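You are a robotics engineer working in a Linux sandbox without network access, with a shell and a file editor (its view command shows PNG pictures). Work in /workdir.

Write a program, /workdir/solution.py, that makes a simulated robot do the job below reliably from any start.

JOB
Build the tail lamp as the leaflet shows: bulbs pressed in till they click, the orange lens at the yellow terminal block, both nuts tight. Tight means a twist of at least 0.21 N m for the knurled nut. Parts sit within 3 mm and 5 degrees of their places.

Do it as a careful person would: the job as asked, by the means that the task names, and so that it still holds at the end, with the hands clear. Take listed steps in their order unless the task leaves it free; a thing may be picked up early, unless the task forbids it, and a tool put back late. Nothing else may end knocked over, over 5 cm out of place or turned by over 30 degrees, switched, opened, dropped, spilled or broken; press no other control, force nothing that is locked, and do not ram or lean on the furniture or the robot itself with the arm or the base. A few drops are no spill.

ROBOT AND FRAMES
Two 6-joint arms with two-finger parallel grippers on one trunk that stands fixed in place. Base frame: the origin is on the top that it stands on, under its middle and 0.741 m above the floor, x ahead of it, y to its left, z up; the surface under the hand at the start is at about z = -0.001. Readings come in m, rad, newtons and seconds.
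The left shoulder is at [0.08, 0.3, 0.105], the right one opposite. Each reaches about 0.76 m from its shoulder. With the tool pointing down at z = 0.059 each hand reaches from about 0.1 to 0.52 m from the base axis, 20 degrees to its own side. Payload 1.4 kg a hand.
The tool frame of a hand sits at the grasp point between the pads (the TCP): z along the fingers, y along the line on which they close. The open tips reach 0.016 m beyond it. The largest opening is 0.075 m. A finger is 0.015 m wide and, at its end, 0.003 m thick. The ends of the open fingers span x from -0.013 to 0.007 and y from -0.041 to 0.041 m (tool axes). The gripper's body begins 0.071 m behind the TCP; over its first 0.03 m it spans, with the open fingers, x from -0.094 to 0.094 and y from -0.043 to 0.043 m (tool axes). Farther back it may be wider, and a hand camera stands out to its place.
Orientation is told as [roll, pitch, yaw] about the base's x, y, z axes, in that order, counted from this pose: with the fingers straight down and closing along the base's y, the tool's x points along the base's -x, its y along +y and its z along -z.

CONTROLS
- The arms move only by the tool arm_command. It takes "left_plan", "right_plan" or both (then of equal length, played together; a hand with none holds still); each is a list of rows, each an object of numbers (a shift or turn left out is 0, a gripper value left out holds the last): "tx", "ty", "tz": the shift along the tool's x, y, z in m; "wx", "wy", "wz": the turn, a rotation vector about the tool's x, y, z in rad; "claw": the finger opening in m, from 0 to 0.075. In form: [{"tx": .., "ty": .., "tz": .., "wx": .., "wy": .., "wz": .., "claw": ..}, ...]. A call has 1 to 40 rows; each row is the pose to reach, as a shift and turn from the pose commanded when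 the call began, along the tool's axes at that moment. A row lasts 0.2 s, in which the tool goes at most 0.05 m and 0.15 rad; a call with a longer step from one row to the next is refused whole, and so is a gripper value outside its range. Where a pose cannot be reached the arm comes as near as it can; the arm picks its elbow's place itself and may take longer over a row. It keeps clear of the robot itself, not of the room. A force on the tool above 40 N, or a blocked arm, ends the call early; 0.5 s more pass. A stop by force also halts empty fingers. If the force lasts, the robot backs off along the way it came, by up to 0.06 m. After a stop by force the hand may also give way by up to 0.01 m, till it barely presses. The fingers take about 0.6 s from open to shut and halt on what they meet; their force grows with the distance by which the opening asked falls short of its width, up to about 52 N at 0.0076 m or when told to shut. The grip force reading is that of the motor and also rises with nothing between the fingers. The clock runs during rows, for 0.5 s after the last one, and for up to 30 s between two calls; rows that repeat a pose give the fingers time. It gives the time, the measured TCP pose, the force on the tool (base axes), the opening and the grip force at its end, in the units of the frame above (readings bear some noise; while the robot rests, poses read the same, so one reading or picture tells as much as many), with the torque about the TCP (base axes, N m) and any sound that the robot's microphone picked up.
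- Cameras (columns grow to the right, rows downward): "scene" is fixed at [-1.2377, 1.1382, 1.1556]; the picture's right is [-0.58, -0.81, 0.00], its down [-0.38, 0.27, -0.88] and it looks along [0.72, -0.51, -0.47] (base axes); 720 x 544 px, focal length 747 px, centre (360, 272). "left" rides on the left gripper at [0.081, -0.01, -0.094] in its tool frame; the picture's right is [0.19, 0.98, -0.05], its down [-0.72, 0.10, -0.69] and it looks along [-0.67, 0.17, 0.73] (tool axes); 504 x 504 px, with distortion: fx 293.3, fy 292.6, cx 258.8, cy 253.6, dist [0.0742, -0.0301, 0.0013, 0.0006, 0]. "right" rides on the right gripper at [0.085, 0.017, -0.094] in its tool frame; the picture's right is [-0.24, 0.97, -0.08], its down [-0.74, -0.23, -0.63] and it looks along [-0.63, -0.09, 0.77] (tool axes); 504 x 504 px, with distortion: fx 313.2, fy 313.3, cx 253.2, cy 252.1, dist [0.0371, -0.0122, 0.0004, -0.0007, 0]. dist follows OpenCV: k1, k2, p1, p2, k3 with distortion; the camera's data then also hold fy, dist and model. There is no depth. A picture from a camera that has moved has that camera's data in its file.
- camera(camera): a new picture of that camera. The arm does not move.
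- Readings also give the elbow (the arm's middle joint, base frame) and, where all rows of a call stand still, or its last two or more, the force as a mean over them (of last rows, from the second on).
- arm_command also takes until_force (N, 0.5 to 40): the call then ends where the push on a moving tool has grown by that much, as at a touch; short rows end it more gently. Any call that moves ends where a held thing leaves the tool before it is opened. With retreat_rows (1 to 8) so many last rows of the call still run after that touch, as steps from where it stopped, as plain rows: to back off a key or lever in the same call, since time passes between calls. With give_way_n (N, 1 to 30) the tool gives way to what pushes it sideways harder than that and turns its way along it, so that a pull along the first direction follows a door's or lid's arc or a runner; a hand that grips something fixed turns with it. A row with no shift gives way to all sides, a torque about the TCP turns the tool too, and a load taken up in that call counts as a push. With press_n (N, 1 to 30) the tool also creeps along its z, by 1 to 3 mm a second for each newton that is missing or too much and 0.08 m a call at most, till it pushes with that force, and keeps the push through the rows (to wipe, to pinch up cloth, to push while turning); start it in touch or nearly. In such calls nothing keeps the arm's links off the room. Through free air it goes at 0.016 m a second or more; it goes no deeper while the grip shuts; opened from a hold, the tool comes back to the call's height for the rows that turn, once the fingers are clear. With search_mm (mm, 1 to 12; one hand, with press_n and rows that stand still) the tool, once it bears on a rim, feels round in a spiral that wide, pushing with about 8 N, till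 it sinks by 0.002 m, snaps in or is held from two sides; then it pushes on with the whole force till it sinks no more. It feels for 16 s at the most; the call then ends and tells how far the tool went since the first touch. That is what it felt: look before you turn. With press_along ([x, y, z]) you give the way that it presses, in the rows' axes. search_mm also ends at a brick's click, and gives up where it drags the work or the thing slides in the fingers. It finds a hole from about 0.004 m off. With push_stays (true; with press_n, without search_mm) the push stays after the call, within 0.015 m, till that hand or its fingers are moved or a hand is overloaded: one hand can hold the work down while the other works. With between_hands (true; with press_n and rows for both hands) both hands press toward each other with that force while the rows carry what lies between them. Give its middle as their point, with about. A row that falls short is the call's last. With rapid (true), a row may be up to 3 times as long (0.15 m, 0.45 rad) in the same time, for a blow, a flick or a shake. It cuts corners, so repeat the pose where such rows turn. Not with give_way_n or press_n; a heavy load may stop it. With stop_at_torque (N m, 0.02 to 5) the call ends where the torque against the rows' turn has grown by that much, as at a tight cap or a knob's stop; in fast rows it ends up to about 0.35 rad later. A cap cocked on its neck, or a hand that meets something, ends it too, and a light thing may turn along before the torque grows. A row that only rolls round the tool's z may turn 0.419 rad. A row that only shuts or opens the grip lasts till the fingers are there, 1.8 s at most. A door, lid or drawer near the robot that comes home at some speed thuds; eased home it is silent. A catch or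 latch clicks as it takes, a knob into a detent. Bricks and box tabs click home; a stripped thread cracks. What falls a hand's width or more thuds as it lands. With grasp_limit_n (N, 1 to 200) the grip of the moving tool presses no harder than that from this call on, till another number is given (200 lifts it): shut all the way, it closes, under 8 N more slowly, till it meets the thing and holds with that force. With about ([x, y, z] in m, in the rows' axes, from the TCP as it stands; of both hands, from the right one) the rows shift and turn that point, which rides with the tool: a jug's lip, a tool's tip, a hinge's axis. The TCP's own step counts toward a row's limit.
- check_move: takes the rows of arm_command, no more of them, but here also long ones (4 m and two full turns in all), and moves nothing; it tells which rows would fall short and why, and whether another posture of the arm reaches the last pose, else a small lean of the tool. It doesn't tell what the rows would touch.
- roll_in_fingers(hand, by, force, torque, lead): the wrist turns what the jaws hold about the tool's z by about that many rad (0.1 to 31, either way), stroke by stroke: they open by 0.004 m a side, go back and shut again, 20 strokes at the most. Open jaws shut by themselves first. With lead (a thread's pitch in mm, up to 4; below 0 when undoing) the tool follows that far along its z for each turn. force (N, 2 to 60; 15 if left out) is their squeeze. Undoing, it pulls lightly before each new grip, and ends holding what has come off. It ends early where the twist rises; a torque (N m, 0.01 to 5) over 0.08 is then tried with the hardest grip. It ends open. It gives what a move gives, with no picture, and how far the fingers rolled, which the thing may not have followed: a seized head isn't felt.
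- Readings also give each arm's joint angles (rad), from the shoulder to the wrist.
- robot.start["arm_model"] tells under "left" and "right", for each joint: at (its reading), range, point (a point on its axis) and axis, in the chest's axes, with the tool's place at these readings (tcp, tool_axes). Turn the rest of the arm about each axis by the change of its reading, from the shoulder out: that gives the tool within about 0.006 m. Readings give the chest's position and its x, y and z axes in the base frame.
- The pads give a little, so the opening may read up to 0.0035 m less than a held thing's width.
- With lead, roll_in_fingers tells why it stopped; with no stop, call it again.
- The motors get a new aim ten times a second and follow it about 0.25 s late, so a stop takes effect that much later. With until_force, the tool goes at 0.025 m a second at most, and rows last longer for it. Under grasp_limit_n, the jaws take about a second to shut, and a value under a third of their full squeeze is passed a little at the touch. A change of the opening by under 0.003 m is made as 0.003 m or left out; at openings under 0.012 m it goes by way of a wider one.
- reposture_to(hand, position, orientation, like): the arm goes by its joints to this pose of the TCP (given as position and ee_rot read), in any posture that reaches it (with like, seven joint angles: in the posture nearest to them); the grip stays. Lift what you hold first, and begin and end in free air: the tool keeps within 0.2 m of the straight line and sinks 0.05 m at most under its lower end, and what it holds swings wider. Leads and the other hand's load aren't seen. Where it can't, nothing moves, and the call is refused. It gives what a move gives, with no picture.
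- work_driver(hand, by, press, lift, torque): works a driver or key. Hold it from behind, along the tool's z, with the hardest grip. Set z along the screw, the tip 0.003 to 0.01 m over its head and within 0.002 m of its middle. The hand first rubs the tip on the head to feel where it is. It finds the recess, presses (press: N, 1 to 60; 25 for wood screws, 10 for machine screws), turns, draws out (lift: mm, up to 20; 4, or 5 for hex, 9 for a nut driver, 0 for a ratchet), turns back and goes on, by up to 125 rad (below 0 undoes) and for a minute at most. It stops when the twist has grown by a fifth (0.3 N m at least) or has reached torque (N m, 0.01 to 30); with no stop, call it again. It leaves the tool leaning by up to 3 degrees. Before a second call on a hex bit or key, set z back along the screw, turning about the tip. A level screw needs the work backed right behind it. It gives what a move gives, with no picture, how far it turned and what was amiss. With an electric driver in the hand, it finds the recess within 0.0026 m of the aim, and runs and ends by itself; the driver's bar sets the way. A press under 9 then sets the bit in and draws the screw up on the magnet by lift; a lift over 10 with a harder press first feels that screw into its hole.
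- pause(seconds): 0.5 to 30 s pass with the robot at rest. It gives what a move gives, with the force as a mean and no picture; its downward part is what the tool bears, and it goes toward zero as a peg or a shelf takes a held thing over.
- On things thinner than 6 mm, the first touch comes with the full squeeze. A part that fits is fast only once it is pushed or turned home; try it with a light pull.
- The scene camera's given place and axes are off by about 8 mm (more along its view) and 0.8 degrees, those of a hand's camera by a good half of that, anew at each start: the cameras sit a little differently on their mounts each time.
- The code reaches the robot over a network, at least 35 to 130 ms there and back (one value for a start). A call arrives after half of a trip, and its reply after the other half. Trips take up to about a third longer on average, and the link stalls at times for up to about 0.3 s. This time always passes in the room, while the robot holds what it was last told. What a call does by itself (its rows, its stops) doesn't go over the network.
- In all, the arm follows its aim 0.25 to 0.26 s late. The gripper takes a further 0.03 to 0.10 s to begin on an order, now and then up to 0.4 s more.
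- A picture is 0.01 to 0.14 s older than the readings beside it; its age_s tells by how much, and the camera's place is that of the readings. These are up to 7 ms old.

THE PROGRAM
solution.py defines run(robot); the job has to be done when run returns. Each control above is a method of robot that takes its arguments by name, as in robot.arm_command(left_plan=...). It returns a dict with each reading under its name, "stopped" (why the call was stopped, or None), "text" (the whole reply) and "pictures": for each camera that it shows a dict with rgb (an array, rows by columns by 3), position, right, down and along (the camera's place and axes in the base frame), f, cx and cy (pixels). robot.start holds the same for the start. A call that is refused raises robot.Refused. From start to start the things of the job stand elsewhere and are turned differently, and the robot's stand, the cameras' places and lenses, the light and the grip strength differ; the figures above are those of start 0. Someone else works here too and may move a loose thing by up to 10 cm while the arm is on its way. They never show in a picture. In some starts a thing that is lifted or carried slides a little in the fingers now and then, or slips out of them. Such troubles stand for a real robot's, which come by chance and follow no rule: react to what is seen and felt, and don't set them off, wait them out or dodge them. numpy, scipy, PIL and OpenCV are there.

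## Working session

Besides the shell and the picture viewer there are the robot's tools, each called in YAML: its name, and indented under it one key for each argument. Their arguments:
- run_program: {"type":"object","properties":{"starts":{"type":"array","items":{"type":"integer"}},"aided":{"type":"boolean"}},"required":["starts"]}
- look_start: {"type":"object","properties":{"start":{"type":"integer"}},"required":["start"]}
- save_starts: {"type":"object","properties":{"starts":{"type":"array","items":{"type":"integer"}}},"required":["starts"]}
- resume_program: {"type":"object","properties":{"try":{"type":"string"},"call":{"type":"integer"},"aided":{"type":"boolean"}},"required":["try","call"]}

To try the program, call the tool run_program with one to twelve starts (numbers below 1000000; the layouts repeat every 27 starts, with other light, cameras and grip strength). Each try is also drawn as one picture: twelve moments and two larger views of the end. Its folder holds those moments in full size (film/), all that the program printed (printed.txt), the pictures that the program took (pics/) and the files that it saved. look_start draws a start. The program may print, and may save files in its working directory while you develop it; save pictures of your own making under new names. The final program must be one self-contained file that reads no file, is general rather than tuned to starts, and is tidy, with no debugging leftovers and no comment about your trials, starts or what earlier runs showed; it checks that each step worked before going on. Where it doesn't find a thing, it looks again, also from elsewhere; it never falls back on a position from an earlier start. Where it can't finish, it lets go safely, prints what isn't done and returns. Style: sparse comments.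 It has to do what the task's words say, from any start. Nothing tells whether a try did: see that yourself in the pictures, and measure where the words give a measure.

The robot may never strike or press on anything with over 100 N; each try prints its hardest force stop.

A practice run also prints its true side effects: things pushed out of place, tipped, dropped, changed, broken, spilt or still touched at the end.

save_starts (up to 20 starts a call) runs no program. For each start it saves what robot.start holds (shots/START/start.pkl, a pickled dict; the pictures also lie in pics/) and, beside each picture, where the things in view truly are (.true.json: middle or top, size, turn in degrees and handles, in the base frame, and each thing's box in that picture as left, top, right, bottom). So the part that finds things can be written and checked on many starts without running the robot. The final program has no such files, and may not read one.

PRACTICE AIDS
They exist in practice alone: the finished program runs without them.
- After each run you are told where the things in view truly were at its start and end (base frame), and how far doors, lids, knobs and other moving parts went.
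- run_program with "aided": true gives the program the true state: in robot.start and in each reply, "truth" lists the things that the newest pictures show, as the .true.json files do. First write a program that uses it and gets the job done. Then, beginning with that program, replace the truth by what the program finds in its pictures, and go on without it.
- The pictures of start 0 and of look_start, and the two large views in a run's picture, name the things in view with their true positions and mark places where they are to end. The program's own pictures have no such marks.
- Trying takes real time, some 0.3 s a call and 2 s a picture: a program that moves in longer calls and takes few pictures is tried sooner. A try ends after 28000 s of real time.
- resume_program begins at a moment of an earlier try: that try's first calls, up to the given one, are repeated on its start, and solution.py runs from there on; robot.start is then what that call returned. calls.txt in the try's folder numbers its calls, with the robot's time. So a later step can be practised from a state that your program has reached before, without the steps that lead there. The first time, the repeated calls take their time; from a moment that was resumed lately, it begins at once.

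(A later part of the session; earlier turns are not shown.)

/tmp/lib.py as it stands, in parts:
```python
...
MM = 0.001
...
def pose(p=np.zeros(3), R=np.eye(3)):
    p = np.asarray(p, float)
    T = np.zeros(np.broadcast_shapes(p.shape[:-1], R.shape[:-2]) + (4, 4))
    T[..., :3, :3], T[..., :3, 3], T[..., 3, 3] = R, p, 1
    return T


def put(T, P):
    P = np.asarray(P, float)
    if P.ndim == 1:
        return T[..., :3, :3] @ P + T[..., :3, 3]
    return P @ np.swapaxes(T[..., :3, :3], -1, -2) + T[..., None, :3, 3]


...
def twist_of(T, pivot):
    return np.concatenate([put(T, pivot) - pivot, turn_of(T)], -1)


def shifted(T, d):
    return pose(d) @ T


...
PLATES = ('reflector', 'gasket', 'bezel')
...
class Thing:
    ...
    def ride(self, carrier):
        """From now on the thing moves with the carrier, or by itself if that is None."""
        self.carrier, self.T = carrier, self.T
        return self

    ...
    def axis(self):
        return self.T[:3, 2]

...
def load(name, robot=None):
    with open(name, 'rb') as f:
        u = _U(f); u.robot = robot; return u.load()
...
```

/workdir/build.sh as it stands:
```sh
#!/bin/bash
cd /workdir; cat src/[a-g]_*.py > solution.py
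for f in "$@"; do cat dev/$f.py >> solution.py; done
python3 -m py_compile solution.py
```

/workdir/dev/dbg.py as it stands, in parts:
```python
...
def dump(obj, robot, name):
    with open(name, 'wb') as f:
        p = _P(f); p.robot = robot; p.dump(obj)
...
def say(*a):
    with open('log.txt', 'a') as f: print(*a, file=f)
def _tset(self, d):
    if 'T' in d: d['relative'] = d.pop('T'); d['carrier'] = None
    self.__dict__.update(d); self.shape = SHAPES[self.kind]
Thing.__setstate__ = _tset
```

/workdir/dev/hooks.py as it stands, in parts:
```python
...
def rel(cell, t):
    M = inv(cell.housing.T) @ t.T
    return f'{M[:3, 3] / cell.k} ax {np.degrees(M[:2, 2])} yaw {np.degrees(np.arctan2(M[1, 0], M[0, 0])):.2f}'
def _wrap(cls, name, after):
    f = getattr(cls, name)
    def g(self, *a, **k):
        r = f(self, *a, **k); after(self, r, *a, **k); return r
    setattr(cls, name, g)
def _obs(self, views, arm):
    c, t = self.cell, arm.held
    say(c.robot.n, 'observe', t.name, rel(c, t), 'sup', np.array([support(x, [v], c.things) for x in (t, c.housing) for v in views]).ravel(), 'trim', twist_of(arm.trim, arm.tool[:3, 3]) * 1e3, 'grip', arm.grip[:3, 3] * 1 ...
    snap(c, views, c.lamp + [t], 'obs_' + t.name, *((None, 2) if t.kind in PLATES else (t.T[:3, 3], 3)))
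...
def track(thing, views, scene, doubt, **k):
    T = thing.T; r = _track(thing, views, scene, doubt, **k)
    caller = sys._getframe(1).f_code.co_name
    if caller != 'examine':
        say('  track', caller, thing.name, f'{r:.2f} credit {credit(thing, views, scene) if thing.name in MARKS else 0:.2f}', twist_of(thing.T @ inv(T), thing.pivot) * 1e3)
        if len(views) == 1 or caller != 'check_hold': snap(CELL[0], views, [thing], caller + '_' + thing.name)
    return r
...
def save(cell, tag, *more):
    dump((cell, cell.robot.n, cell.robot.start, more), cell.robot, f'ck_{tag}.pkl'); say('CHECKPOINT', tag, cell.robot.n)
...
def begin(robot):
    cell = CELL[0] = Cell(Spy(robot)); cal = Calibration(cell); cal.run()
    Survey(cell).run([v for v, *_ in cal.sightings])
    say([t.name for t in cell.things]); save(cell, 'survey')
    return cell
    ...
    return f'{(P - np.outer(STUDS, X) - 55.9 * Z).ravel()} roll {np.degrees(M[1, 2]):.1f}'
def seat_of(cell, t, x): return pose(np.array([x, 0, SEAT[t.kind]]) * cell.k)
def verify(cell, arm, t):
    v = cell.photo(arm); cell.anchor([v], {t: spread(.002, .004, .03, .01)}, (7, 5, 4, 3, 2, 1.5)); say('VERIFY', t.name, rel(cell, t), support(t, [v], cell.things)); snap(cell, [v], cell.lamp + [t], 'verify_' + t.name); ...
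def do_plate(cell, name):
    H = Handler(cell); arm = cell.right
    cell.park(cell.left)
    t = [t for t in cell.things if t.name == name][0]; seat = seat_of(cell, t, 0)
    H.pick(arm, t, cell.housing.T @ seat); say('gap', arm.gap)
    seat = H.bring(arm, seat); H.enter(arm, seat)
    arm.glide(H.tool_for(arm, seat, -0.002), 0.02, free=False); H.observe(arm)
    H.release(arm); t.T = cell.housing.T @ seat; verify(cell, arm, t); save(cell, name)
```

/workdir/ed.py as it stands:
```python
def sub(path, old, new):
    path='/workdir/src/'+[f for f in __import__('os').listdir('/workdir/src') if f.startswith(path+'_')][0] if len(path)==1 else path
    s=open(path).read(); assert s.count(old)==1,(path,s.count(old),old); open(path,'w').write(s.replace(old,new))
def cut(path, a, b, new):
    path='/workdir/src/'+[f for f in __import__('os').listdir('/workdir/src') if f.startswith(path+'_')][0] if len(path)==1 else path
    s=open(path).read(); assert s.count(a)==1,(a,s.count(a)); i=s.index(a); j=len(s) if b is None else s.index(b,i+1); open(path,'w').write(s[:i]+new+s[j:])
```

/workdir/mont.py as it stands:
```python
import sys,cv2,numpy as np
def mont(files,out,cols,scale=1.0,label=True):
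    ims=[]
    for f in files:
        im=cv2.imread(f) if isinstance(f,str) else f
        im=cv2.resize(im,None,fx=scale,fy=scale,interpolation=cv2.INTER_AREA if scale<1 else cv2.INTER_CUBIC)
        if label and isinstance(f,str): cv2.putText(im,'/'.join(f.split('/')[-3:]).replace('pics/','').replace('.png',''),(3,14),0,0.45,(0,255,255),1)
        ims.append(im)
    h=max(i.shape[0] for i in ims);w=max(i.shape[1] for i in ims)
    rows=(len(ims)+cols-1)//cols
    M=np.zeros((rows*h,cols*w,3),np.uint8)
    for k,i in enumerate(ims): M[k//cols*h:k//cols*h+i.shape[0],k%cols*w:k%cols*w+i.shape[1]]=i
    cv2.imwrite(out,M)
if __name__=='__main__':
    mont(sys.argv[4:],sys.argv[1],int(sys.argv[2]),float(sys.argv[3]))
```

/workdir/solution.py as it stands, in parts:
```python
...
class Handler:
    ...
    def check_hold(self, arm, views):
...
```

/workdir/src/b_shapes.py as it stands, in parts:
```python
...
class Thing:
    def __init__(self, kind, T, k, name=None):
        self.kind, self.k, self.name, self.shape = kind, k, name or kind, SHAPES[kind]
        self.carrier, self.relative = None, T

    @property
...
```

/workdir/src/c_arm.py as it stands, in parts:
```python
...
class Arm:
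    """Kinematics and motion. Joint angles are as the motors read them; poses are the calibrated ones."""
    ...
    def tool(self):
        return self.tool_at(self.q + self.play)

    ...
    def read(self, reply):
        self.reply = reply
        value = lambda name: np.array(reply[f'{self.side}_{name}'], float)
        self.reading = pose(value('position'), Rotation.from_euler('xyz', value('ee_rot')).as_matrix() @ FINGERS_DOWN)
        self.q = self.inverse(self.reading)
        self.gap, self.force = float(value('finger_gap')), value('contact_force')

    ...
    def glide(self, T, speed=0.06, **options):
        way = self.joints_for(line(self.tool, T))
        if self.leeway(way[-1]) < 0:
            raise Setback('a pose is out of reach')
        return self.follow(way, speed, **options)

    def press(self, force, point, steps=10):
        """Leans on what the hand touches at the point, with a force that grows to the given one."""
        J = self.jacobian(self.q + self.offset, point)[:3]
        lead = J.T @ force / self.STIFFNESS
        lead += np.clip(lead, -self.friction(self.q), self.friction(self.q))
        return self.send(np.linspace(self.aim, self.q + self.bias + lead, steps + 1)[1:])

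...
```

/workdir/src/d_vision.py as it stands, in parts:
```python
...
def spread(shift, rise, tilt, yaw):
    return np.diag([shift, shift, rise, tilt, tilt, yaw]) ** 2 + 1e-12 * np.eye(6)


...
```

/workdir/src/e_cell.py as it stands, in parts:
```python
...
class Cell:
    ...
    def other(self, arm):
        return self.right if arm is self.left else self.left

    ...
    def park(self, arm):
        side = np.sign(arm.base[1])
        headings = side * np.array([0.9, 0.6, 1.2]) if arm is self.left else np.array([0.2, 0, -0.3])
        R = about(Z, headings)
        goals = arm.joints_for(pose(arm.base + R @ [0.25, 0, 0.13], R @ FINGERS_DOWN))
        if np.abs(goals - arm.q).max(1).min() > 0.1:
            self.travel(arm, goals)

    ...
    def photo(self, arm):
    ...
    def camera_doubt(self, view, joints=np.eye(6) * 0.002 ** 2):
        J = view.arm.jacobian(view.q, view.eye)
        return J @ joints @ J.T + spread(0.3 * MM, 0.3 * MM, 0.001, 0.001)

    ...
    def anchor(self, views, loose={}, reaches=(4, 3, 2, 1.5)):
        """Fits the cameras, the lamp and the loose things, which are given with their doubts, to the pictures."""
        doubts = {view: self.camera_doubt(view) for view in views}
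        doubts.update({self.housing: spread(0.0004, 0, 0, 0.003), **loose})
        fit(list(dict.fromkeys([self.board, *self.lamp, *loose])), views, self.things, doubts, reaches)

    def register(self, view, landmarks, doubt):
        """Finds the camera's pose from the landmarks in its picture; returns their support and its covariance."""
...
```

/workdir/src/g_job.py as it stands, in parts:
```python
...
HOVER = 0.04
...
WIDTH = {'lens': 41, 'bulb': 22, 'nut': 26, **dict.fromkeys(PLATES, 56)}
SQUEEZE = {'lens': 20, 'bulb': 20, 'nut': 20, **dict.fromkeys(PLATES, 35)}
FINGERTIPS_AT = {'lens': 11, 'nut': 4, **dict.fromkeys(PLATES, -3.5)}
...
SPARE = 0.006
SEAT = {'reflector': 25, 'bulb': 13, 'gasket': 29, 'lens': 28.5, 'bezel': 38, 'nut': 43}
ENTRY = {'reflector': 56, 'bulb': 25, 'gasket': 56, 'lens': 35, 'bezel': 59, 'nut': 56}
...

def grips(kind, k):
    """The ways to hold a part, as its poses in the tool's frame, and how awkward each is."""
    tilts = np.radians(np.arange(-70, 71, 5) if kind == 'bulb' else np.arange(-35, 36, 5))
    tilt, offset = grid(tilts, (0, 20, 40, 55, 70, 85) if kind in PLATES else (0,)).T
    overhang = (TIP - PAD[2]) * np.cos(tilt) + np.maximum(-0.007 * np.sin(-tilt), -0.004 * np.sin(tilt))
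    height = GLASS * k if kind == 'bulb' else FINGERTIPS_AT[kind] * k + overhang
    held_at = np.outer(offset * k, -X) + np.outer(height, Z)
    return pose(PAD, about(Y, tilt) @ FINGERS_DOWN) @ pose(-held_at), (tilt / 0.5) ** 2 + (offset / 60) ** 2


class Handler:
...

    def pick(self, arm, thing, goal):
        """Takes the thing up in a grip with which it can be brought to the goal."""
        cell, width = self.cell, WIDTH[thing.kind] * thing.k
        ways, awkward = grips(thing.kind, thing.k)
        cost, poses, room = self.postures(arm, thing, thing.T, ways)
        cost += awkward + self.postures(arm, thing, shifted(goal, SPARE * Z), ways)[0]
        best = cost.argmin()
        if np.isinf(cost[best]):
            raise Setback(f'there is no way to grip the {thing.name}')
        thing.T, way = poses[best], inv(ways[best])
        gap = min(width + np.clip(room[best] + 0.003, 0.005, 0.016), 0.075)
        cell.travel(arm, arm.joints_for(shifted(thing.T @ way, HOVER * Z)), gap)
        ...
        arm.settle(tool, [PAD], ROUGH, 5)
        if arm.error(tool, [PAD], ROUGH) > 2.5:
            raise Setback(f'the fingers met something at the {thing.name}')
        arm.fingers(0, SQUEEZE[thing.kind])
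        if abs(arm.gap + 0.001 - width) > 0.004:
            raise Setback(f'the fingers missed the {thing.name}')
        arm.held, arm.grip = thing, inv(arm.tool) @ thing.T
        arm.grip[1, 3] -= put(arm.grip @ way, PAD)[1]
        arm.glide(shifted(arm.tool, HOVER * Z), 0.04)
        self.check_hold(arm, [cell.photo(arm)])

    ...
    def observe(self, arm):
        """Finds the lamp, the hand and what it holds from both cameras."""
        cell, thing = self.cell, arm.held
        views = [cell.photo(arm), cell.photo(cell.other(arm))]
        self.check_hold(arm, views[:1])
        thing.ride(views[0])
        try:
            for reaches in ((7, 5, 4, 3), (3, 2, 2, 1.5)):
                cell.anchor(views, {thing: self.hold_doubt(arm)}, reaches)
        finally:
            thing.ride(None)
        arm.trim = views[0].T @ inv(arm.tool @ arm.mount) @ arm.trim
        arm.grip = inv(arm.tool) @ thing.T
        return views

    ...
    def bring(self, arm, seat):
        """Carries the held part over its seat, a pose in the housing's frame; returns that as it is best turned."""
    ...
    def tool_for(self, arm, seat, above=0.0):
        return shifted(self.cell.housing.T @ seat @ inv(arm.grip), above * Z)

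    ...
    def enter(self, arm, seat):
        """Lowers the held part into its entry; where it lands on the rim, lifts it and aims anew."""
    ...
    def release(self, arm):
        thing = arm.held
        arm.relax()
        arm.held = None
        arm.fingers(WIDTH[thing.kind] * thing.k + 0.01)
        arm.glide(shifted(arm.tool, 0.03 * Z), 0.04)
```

```bash
cd /workdir
ls runs/022_start0/*.jpg runs/022_start5/*.jpg runs/022_start12/*.jpg
```

```text
runs/022_start0/o0092_pick_reflector.jpg
runs/022_start0/o0099_check_hold_reflector.jpg
runs/022_start0/o0105_check_hold_reflector.jpg
runs/022_start0/o0105_obs_reflector.jpg
runs/022_start0/o0109_check_hold_reflector.jpg
runs/022_start0/o0109_obs_reflector.jpg
runs/022_start0/o0112_check_hold_reflector.jpg
runs/022_start0/o0112_obs_reflector.jpg
runs/022_start0/o0116_verify_reflector.jpg
runs/022_start0/o0121_pick_bulb.jpg
runs/022_start0/o0126_check_hold_bulb.jpg
runs/022_start0/o0133_check_hold_bulb.jpg
runs/022_start0/o0133_obs_bulb.jpg
runs/022_start0/o0137_check_hold_bulb.jpg
runs/022_start0/o0137_obs_bulb.jpg
runs/022_start0/o0146_check_hold_bulb.jpg
runs/022_start0/o0146_obs_bulb.jpg
runs/022_start0/o0150_verify_bulb.jpg
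runs/022_start12/o0093_pick_reflector.jpg
runs/022_start12/o0100_check_hold_reflector.jpg
runs/022_start12/o0106_check_hold_reflector.jpg
runs/022_start12/o0106_obs_reflector.jpg
runs/022_start12/o0110_check_hold_reflector.jpg
runs/022_start12/o0110_obs_reflector.jpg
runs/022_start12/o0113_check_hold_reflector.jpg
runs/022_start12/o0113_obs_reflector.jpg
runs/022_start12/o0117_verify_reflector.jpg
runs/022_start12/o0123_pick_bulb.jpg
runs/022_start12/o0128_check_hold_bulb.jpg
runs/022_start12/o0134_check_hold_bulb.jpg
runs/022_start12/o0134_obs_bulb.jpg
runs/022_start12/o0138_check_hold_bulb.jpg
runs/022_start12/o0138_obs_bulb.jpg
runs/022_start12/o0147_check_hold_bulb.jpg
runs/022_start12/o0147_obs_bulb.jpg
runs/022_start12/o0151_verify_bulb.jpg
runs/022_start5/o0092_pick_reflector.jpg
runs/022_start5/o0097_check_hold_reflector.jpg
runs/022_start5/o0103_check_hold_reflector.jpg
runs/022_start5/o0103_obs_reflector.jpg
runs/022_start5/o0107_check_hold_reflector.jpg
runs/022_start5/o0107_obs_reflector.jpg
runs/022_start5/o0112_check_hold_reflector.jpg
runs/022_start5/o0112_obs_reflector.jpg
runs/022_start5/o0115_check_hold_reflector.jpg
runs/022_start5/o0115_obs_reflector.jpg
runs/022_start5/o0119_verify_reflector.jpg
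runs/022_start5/o0125_pick_bulb.jpg
```

```bash
cd /workdir && python3 mont.py v/a.jpg 2 0.9 runs/022_start0/o*verify_reflector.jpg runs/022_start12/o*verify_reflector.jpg
```

```text
(no output)
```

View /workdir/v/a.jpg

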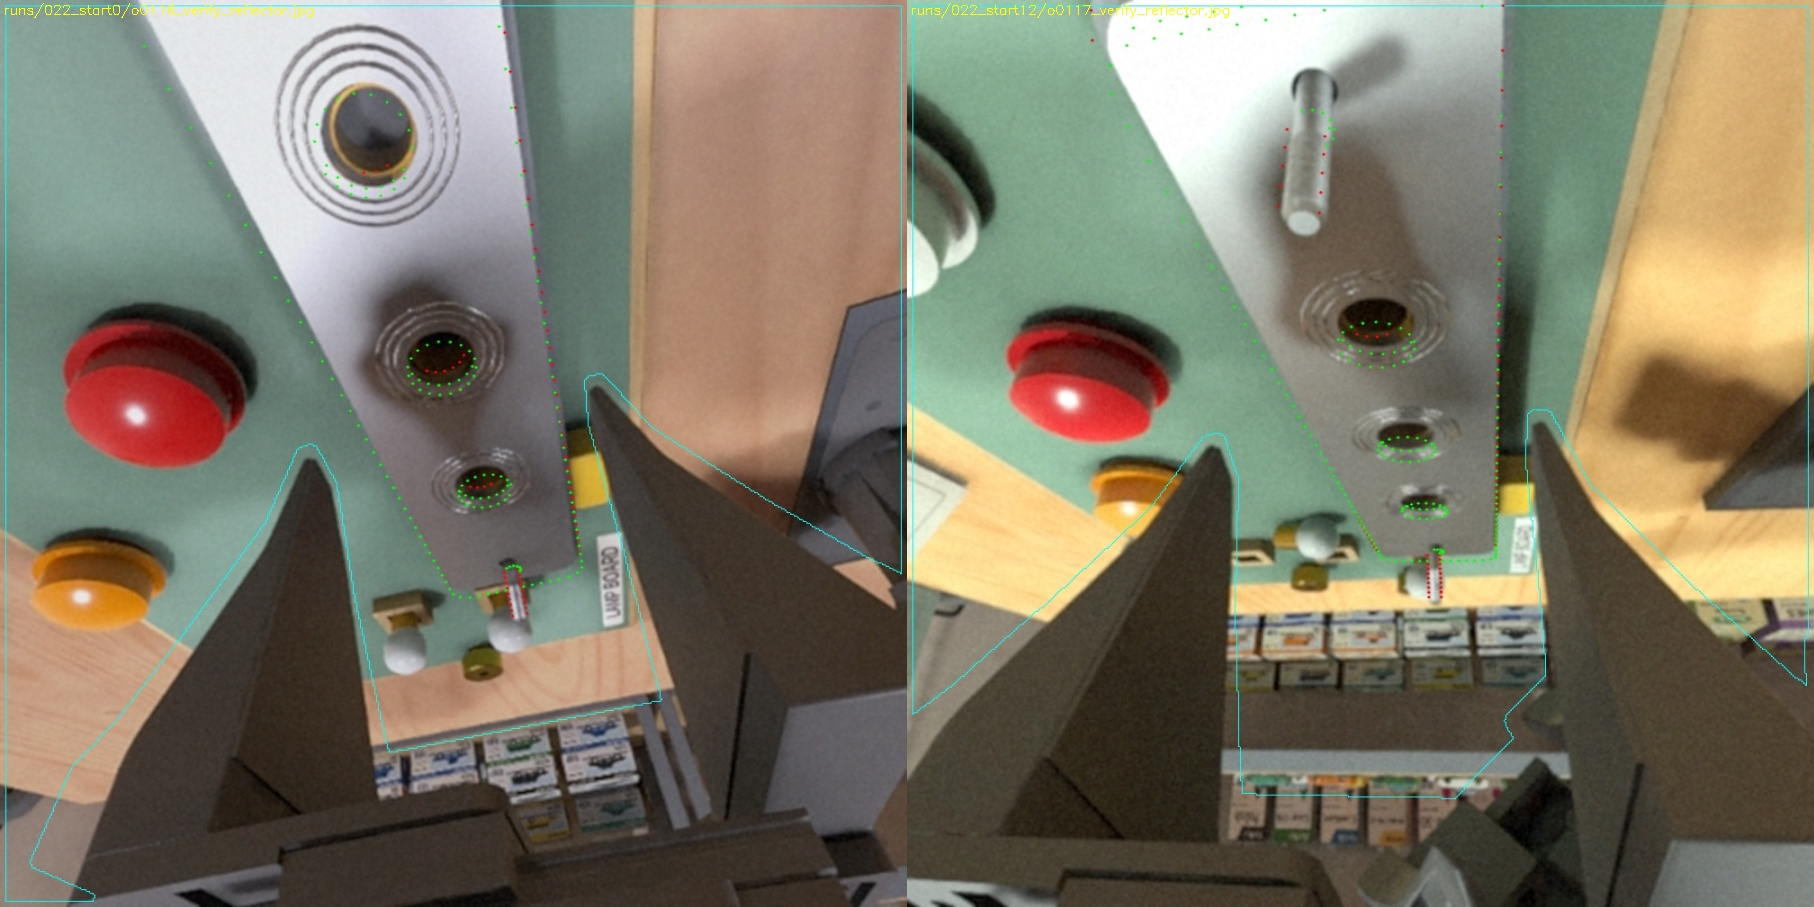

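```bash
cd /workdir && python3 mont.py v/a.jpg 1 0.8 runs/022_start0/o0133_obs_bulb.jpg runs/022_start0/o0137_obs_bulb.jpg runs/022_start12/o0134_obs_bulb.jpg
```

```text
(no output)
```

View /workdir/v/a.jpg

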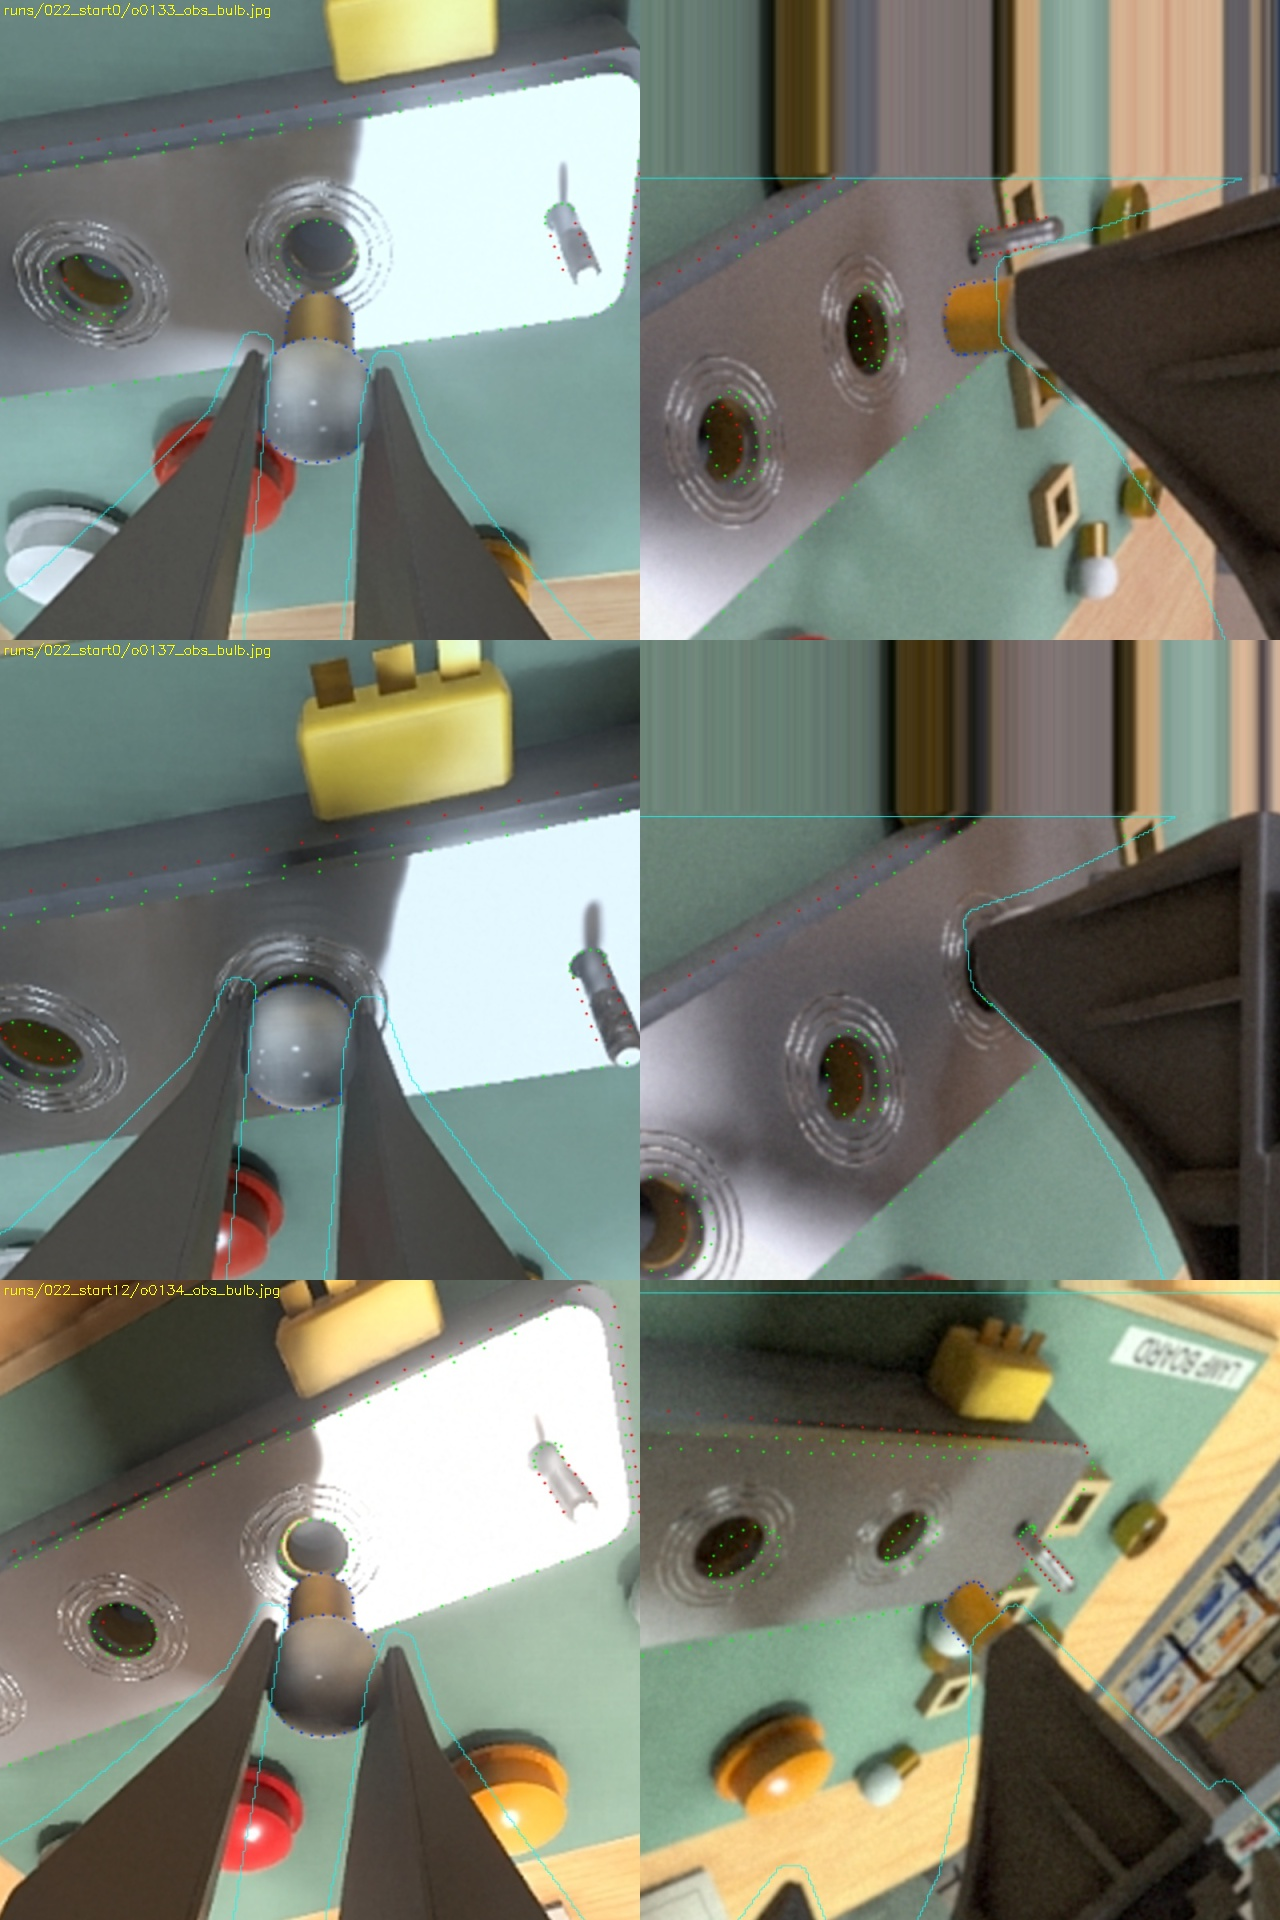

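```bash
cd /workdir && df -h . | tail -1; python3 - <<'E'
import pickle
for s,a,b in ((5,127,131),(0,123,125),(12,125,127)):
  for n,name,k,r in pickle.load(open(f'runs/022_start{s}/calls.pkl','rb')):
    if a<=n<=b: print(s,n,r['time_s'],r['left_position'],r['left_ee_rot'],r['left_finger_gap'],r['left_grip_force'],r['left_contact_force'])
E
ls runs/022_start5/pics | tail -4; python3 mont.py v/a.jpg 2 0.9 runs/022_start5/o0125_pick_bulb.jpg runs/022_start5/pics/$(ls runs/022_start5/pics | grep png | tail -1)
```

```text
/dev/vda        252G  3.6G   78G   5% /
5 127 188.6 [0.3139, 0.3103, 0.0462] [-0.037, -0.044, 0.113] 0.038 0.1 [0.5, 0.1, 0.9]
5 128 189.4 [0.3173, 0.3099, 0.0453] [-0.037, -0.054, 0.117] 0.038 0.0 [0.0, -0.1, 1.1]
5 129 190.2 [0.3159, 0.3108, 0.0456] [-0.031, -0.05, 0.117] 0.038 0.1 [-2.0, -0.2, -0.3]
5 130 192.1 [0.316, 0.3112, 0.0457] [-0.026, -0.051, 0.117] 0.0205 20.7 [0.3, 1.0, 0.2]
5 131 193.8 [0.3164, 0.3119, 0.0759] [-0.028, -0.058, 0.121] 0.0091 0.2 [0.6, -0.2, -0.8]
0 123 185.5 [0.2616, 0.3081, 0.0465] [-0.044, -0.087, 0.241] 0.0389 0.0 [0.6, -0.5, 0.9]
0 124 187.6 [0.2612, 0.308, 0.0451] [-0.04, -0.08, 0.237] 0.0216 20.3 [-0.1, -0.5, 2.3]
0 125 189.8 [0.2615, 0.3083, 0.0848] [-0.04, -0.08, 0.239] 0.0216 20.6 [-0.9, -0.3, -1.3]
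12 125 182.1 [0.2542, 0.4466, 0.0414] [0.075, -0.058, 0.449] 0.0389 0.1 [0.2, -1.2, 0.8]
12 126 184.3 [0.2535, 0.4464, 0.0399] [0.08, -0.049, 0.443] 0.0227 17.1 [-0.6, -0.5, 0.9]
12 127 186.5 [0.2529, 0.4456, 0.0795] [0.078, -0.047, 0.445] 0.0227 17.9 [0.4, -0.8, -2.1]
147_left.json
147_left.png
155_left.json
155_left.png
```

View /workdir/v/a.jpg

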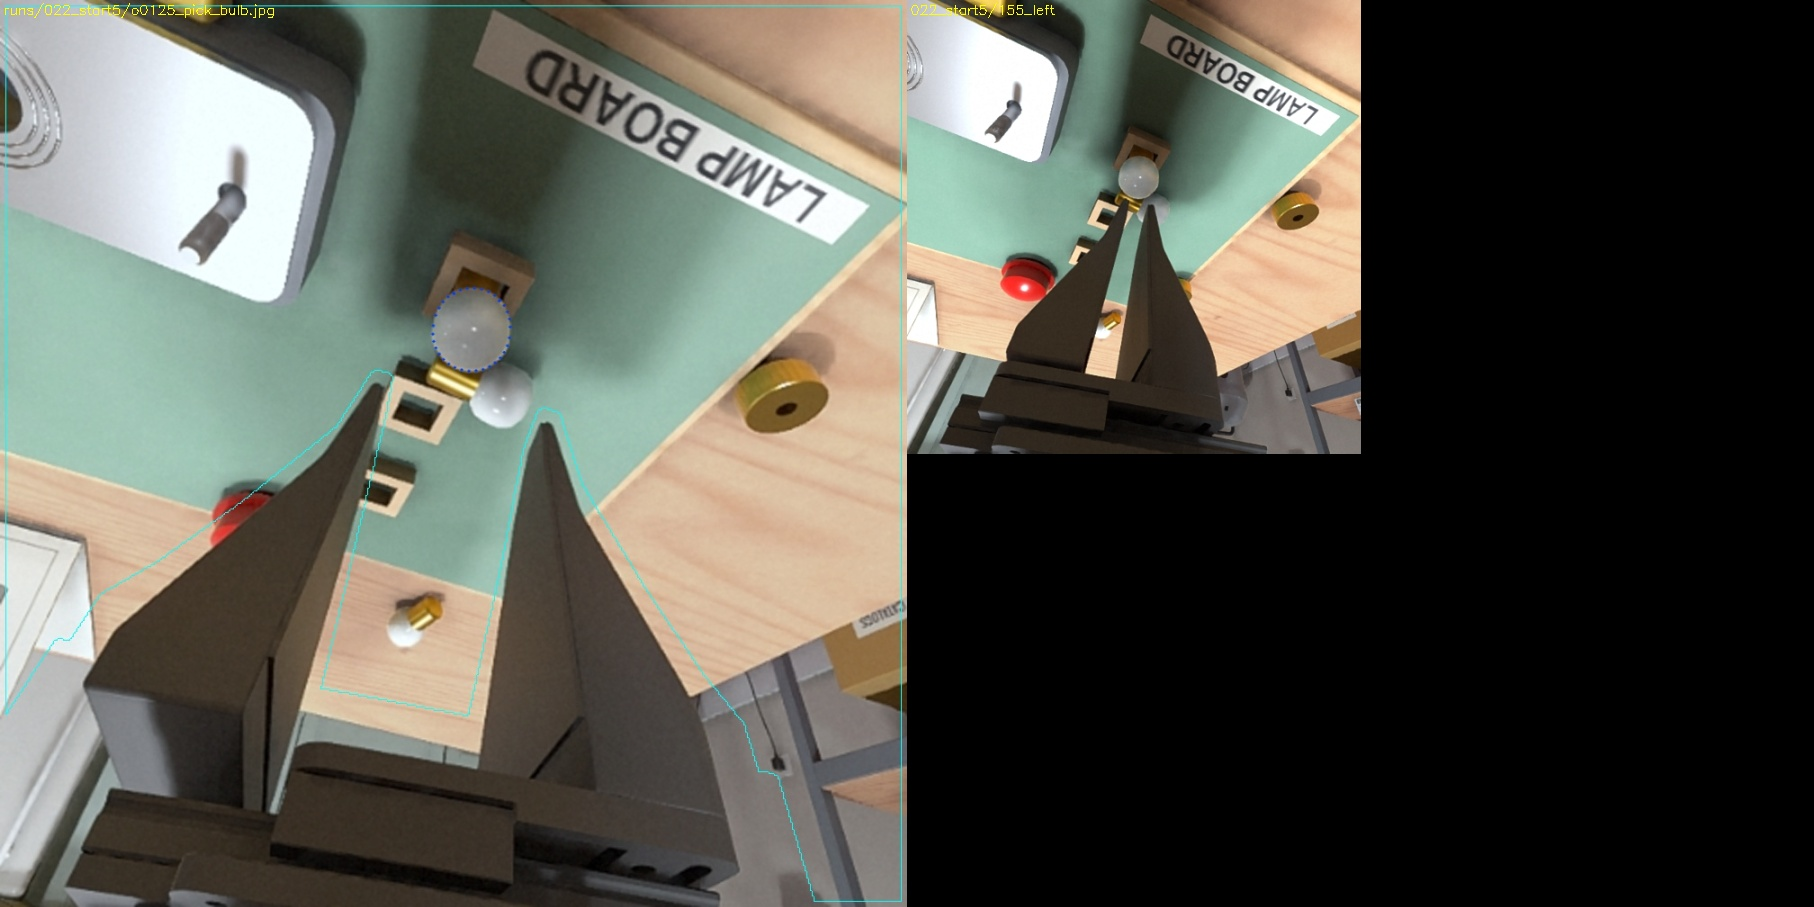

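```bash
cd /workdir && python3 - <<'E'
from ed import *
sub('b',"        self.carrier, self.relative = None, T\n","        self.carrier, self.relative, self.seat = None, T, None\n")
sub('e',"""        doubts = {view: self.camera_doubt(view) for view in views}
""","""        doubts = {view: self.camera_doubt(view) for view in views}
        for part in self.lamp:
            if part.seat is not None:
                part.relative, doubts[part] = part.seat, spread(0.3 * MM, 0.1 * MM, 0.001, 0.002)
""")
sub('g',"((7, 5, 4, 3), (3, 2, 2, 1.5))","((4, 3), (3, 2, 2, 1.5))")
sub('g',"    def pick(self, arm, thing, goal):\n        \"\"\"Takes the thing up in a grip with which it can be brought to the goal.\"\"\"","    def grasp(self, arm, thing, goal, upright=False):\n        \"\"\"Takes hold of the thing in a grip with which it can be brought to the goal.\"\"\"")
sub('g',"ways, awkward = grips(thing.kind, thing.k)","ways, awkward = grips(thing.kind, thing.k, upright)")
sub('g',"def grips(kind, k):","def grips(kind, k, upright):")
sub('g',"    tilts = np.radians(np.arange(-70, 71, 5) if kind == 'bulb' else np.arange(-35, 36, 5))\n","    most = 0 if upright else 70 if kind == 'bulb' else 35\n    tilts = np.radians(np.arange(-most, most + 1, 5))\n")
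sub('g',"        arm.glide(shifted(arm.tool, HOVER * Z), 0.04)\n","\n    def lift(self, arm):\n        arm.glide(shifted(arm.tool, HOVER * Z), 0.04)\n")
sub('g',"SQUEEZE = {'lens': 20, 'bulb': 20, 'nut': 20,","SQUEEZE = {'lens': 25, 'bulb': 35, 'nut': 30,")
sub('g',"'bulb': 13,","'bulb': 12.6,")
open('src/g_job.py','a').write('''
    def click_in(self, arm):
        for force in (8, 13, 18, 23, 27, 31, 34):
            arm.press(-force * Z, arm.held.pivot, 3)
            if 'snap' in arm.reply.get('heard', ''):
                arm.press(-force * Z, arm.held.pivot, 1)
                return True
        return False

    def sits(self, thing, seat):
        """Whether both cameras show the thing in the seat; if so, it counts as part of the lamp from now on."""
        cell = self.cell
        views = [cell.photo(arm) for arm in cell.arms]
        thing.ride(cell.housing).seat = seat
        cell.anchor(views)
        share = track(thing, views, cell.things, spread(0.001, 0.002, 0.02, 0.005), draws=400, count=2)
        off = twist_of(thing.relative @ inv(seat), put(inv(cell.housing.T), thing.pivot))
        self.views = views
        return share > 0.5 and norm(off[:3]) < 0.002 and norm(off[3:5]) < 0.06
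''')
E
cat > /tmp/h.py <<'E'
s=open('/workdir/dev/hooks.py').read()
s=s[:s.index('def seat_of')]
s=s.replace("    say(c.robot.n, 'observe'","    dump((c, views, t, arm), c.robot, f'd{c.robot.n:04d}_obs.pkl')\n    say(c.robot.n, 'observe'")
s=s.replace("if len(views) == 1 or caller != 'check_hold': snap","if caller != 'check_hold' or r < 0.65: snap")
s=s.replace("        say('  track', caller","        if caller != 'check_hold' or r < 0.65: say('  track', caller")
s+='''def seat_of(cell, t, x): return pose(np.array([x, 0, SEAT[t.kind]]) * cell.k)
def _sits(self, r, t, seat):
    c = self.cell; say(c.robot.n, 'SITS', r, t.name, rel(c, t)); dump((c, self.views, t, None), c.robot, f'd{c.robot.n:04d}_sits.pkl')
_wrap(Handler, 'sits', _sits)
def do_part(cell, name, x):
    H = Handler(cell); arm = cell.right if name in PLATES else cell.left
    cell.park(cell.other(arm))
    t = max([t for t in cell.things if t.name == name and t.carrier is None], key=lambda t: t.axis[2]); seat = seat_of(cell, t, x); say('PART', name, t.axis)
    for i in range(3):
        T = t.T
        try: H.grasp(arm, t, cell.housing.T @ seat, name == 'nut'); H.lift(arm); break
        except Setback as e: say('SETBACK', e); arm.held = None; t.T = T
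    seat = H.bring(arm, seat); save(cell, f'{name}{x}_over', seat); H.enter(arm, seat)
    if name == 'bulb':
        if arm.tool[2, 2] > -0.93:
            H.release(arm); t.T = shifted(cell.housing.T @ seat, 0.002 * Z); H.grasp(arm, t, t.T)
        say('CLICK', H.click_in(arm))
    else: arm.glide(H.tool_for(arm, seat, -0.003), 0.02, free=False); H.observe(arm)
    H.release(arm); H.sits(t, seat); save(cell, f'{name}{x}')
'''
open('/workdir/dev/hooks.py','w').write(s)
E
python3 /tmp/h.py; sed -i "s/    self.__dict__.update(d); self.shape = SHAPES\[self.kind\]/    self.seat = None; self.__dict__.update(d); self.shape = SHAPES[self.kind]/" dev/dbg.py
cat > dev/r_p5.py <<'E'
def run(robot):
    cell = begin(robot); H = Handler(cell); k = cell.k
    try:
        for name, x in [('reflector', 0), ('bulb', -56), ('bulb', 0), ('bulb', 56), ('gasket', 0), ('orange lens', -56), ('red lens', 0), ('white lens', 56), ('bezel', 0), ('nut', 112)]:
            do_part(cell, name, x)
    except Exception: say(traceback.format_exc())
    pickle.dump(cell.robot.log, open('calls.pkl', 'wb'))
E
./build.sh dbg hooks r_p5
```

```text
(no output)
```

run_program:
  starts: [0,5,12]

```text
start 0: the program ran to its end; ended at 144 s after 97 calls; force stops 0; side effects: tl reflector is still touched; picture: runs/023_start0/film.png
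truly, at the start (base frame, m): lamp housing middle [0.231, 0.126, 0.036], turned -94.0 degrees; reflector plate middle [0.201, -0.305, 0.018], turned -94.0 degrees; cork gasket middle [0.28, -0.315, 0.019], turned 88.0 degrees; lamp bezel middle [0.356, -0.3, 0.017], turned 86.0 degrees; orange lens middle [0.421, 0.2, 0.022], turned 96.0 degrees; red lens middle [0.33, 0.12, 0.022], turned -94.0 degrees; white lens middle [0.358, 0.045, 0.022], turned 167.0 degrees; push-in bulb middle [0.263, 0.311, 0.026], turned -37.0 degrees; push-in bulb middle [0.32, 0.307, 0.026], turned -68.0 degrees; push-in bulb middle [0.424, 0.324, 0.018], turned 144.0 degrees; knurled nut middle [0.298, 0.392, 0.016], turned 63.0 degrees; knurled nut middle [0.426, 0.388, 0.016], turned 52.0 degrees; lamp board middle [0.311, 0.193, 0.008], turned -94.0 degrees; plate board middle [0.274, -0.311, 0.008], turned -94.0 degrees; tail lamp leaflet middle [0.594, 0.015, 0.132], turned -94.0 degrees
truly, at the end (base frame, m): lamp housing middle [0.231, 0.126, 0.036], turned -94.0 degrees; reflector plate middle [0.199, -0.305, 0.056], turned -94.0 degrees; cork gasket middle [0.28, -0.315, 0.019], turned 88.0 degrees; lamp bezel middle [0.356, -0.3, 0.017], turned 86.0 degrees; orange lens middle [0.421, 0.2, 0.022], turned 96.0 degrees; red lens middle [0.33, 0.12, 0.022], turned -94.0 degrees; white lens middle [0.358, 0.045, 0.022], turned 167.0 degrees; push-in bulb middle [0.263, 0.311, 0.026], turned -37.0 degrees; push-in bulb middle [0.32, 0.307, 0.026], turned -68.0 degrees; push-in bulb middle [0.424, 0.324, 0.018], turned 144.0 degrees; knurled nut middle [0.298, 0.392, 0.016], turned 63.0 degrees; knurled nut middle [0.426, 0.388, 0.016], turned 52.0 degrees; plate board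 middle [0.274, -0.311, 0.008], turned -94.0 degrees; lamp board middle [0.311, 0.193, 0.008], turned -94.0 degrees; red petrol pump middle [0.171, -0.277, -0.34], turned -94.0 degrees; yellow petrol pump middle [0.167, -0.329, -0.34], turned -94.0 degrees

start 5: the program ran to its end; ended at 151 s after 95 calls; force stops 0; side effects: tl reflector is still touched; picture: runs/023_start5/film.png
truly, at the start (base frame, m): lamp housing middle [0.282, 0.136, 0.035], turned -95.0 degrees; reflector plate middle [0.244, -0.298, 0.019], turned -95.0 degrees; cork gasket middle [0.318, -0.302, 0.02], turned 87.0 degrees; lamp bezel middle [0.392, -0.312, 0.018], turned 85.0 degrees; red lens middle [0.477, 0.256, 0.022], turned -10.0 degrees; white lens middle [0.396, 0.111, 0.022], turned 103.0 degrees; push-in bulb middle [0.317, 0.313, 0.026], turned 53.0 degrees; push-in bulb middle [0.35, 0.325, 0.018], turned -150.0 degrees; push-in bulb middle [0.548, 0.349, 0.01], turned -128.0 degrees; knurled nut middle [0.322, 0.423, 0.009], turned 39.0 degrees; knurled nut middle [0.436, 0.388, 0.016], turned -129.0 degrees; plate board middle [0.313, -0.304, 0.008], turned -95.0 degrees; lamp board middle [0.361, 0.199, 0.008], turned -95.0 degrees; tail lamp leaflet middle [0.631, -0.063, 0.133], turned -96.0 degrees
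truly, at the end (base frame, m): lamp housing middle [0.282, 0.136, 0.035], turned -95.0 degrees; reflector plate middle [0.244, -0.297, 0.057], turned -95.0 degrees; cork gasket middle [0.318, -0.302, 0.02], turned 87.0 degrees; lamp bezel middle [0.392, -0.312, 0.018], turned 85.0 degrees; orange lens middle [0.388, 0.03, 0.022], turned 129.0 degrees; red lens middle [0.477, 0.256, 0.022], turned -10.0 degrees; white lens middle [0.396, 0.111, 0.022], turned 103.0 degrees; push-in bulb middle [0.317, 0.313, 0.026], turned 53.0 degrees; push-in bulb middle [0.35, 0.325, 0.018], turned -150.0 degrees; push-in bulb middle [0.548, 0.349, 0.01], turned -128.0 degrees; knurled nut middle [0.322, 0.423, 0.009], turned 39.0 degrees; knurled nut middle [0.436, 0.388, 0.016], turned -129.0 degrees; plate board middle [0.313, -0.304, 0.008], turned -95.0 degrees; lamp board middle [0.361, 0.199, 0.008], turned -95.0 degrees

start 12: the program ran to its end; ended at 141 s after 98 calls; force stops 0; side effects: tl reflector is still touched; picture: runs/023_start12/film.png
truly, at the start (base frame, m): lamp housing middle [0.251, 0.252, 0.029], turned -86.0 degrees; reflector plate middle [0.276, -0.179, 0.012], turned -86.0 degrees; cork gasket middle [0.36, -0.172, 0.013], turned 95.0 degrees; lamp bezel middle [0.442, -0.169, 0.01], turned 94.0 degrees; orange lens middle [0.392, 0.339, 0.015], turned -142.0 degrees; red lens middle [0.366, 0.238, 0.015], turned 126.0 degrees; white lens middle [0.382, 0.159, 0.015], turned 158.0 degrees; push-in bulb middle [0.327, 0.404, 0.011], turned 24.0 degrees; push-in bulb middle [0.437, 0.44, 0.011], turned 122.0 degrees; lamp board middle [0.323, 0.33, 0.001], turned -86.0 degrees; plate board middle [0.354, -0.174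, 0.001], turned -86.0 degrees; tail lamp leaflet middle [0.619, 0.156, 0.124], turned -84.0 degrees; pickup board middle [0.354, 0.093, -0.245], turned -85.0 degrees
truly, at the end (base frame, m): lamp housing middle [0.251, 0.252, 0.029], turned -86.0 degrees; reflector plate middle [0.274, -0.18, 0.048], turned -86.0 degrees; cork gasket middle [0.36, -0.172, 0.013], turned 95.0 degrees; lamp bezel middle [0.442, -0.169, 0.01], turned 94.0 degrees; orange lens middle [0.392, 0.339, 0.015], turned -142.0 degrees; red lens middle [0.366, 0.238, 0.015], turned 126.0 degrees; white lens middle [0.382, 0.159, 0.015], turned 158.0 degrees; push-in bulb middle [0.258, 0.442, 0.019], turned 171.0 degrees; push-in bulb middle [0.327, 0.404, 0.011], turned 24.0 degrees; push-in bulb middle [0.437, 0.44, 0.011], turned 122.0 degrees; knurled nut middle [0.267, 0.512, 0.009], turned 117.0 degrees; knurled nut middle [0.342, 0.497, 0.009], turned -96.0 degrees; plate board middle [0.354, -0.174, 0.001], turned -86.0 degrees; lamp board middle [0.323, 0.33, 0.001], turned -86.0 degrees; yellow petrol pump middle [0.261, -0.23, -0.348], turned -85.0 degrees; round sign middle [0.285, -0.28, -0.356], turned -85.0 degrees
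```

```bash
cd /workdir && tail -12 runs/023_start0/log.txt | cut -c1-200; grep -n "pick\b" src/*.py dev/hooks.py | head
```

```text
Traceback (most recent call last):
  File "solution.py", line 1749, in run
    do_part(cell, name, x)
    ~~~~~~~^^^^^^^^^^^^^^^
  File "solution.py", line 1736, in do_part
    try: H.grasp(arm, t, cell.housing.T @ seat, name == 'nut'); H.lift(arm); break
                                                                ~~~~~~^^^^^
  File "solution.py", line 1524, in lift
    self.check_hold(arm, [cell.photo(arm)])
                          ^^^^
NameError: name 'cell' is not defined. Did you mean: 'self.cell'?

src/e_cell.py:60:        pick = lambda r: (r > 0.005) | (np.arange(len(r)) % 3 == 0)
src/e_cell.py:61:        mine, its = pick(radii), pick(their_radii)
```

```bash
cd /workdir && cat > lint.py <<'E'
import dis,builtins,sys,re
src=open('/workdir/solution.py').read(); code=compile(src,'solution.py','exec'); g={'__name__':'x'}; exec(code,g)
def walk(c):
    for i in dis.get_instructions(c):
        if i.opname=='LOAD_GLOBAL' and i.argval not in g and not hasattr(builtins,i.argval): print('UNDEFINED',i.argval,'in',c.co_name)
    for k in c.co_consts:
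        if hasattr(k,'co_code'): walk(k)
walk(code)
known=set(re.findall(r'def (\w+)',src))|{m for l in src.split('\n') if '=' in l for m in re.findall(r'\.(\w+)',l.rsplit(' = ',1)[0])}|set(re.findall(r'^    ([A-Z_]+|pivot) =',src,re.M))
for o,a in set(re.findall(r'\b(self|cell|arm|H|handler|survey|thing|view)\.(\w+)',src)):
    if a not in known: print('ATTR?',o,a)
if len(sys.argv)>1:
    for n in set(re.findall(r'def (\w+)',src))|{n for n in g if n.isupper()}:
        if len(re.findall(r'\b'+n+r'\b',src))<2: print('UNUSED',n)
    for i,l in enumerate(src.split('\n')):
        if len(l)>120: print('LONG',i+1,len(l))
E
sed -i 's/python3 -m py_compile solution.py/python3 lint.py/' build.sh
python3 - <<'E'
from ed import *
sub('g',"        self.check_hold(arm, [cell.photo(arm)])\n","        self.check_hold(arm, [self.cell.photo(arm)])\n")
E
./build.sh dbg hooks r_p5
```

```text
(no output)
```

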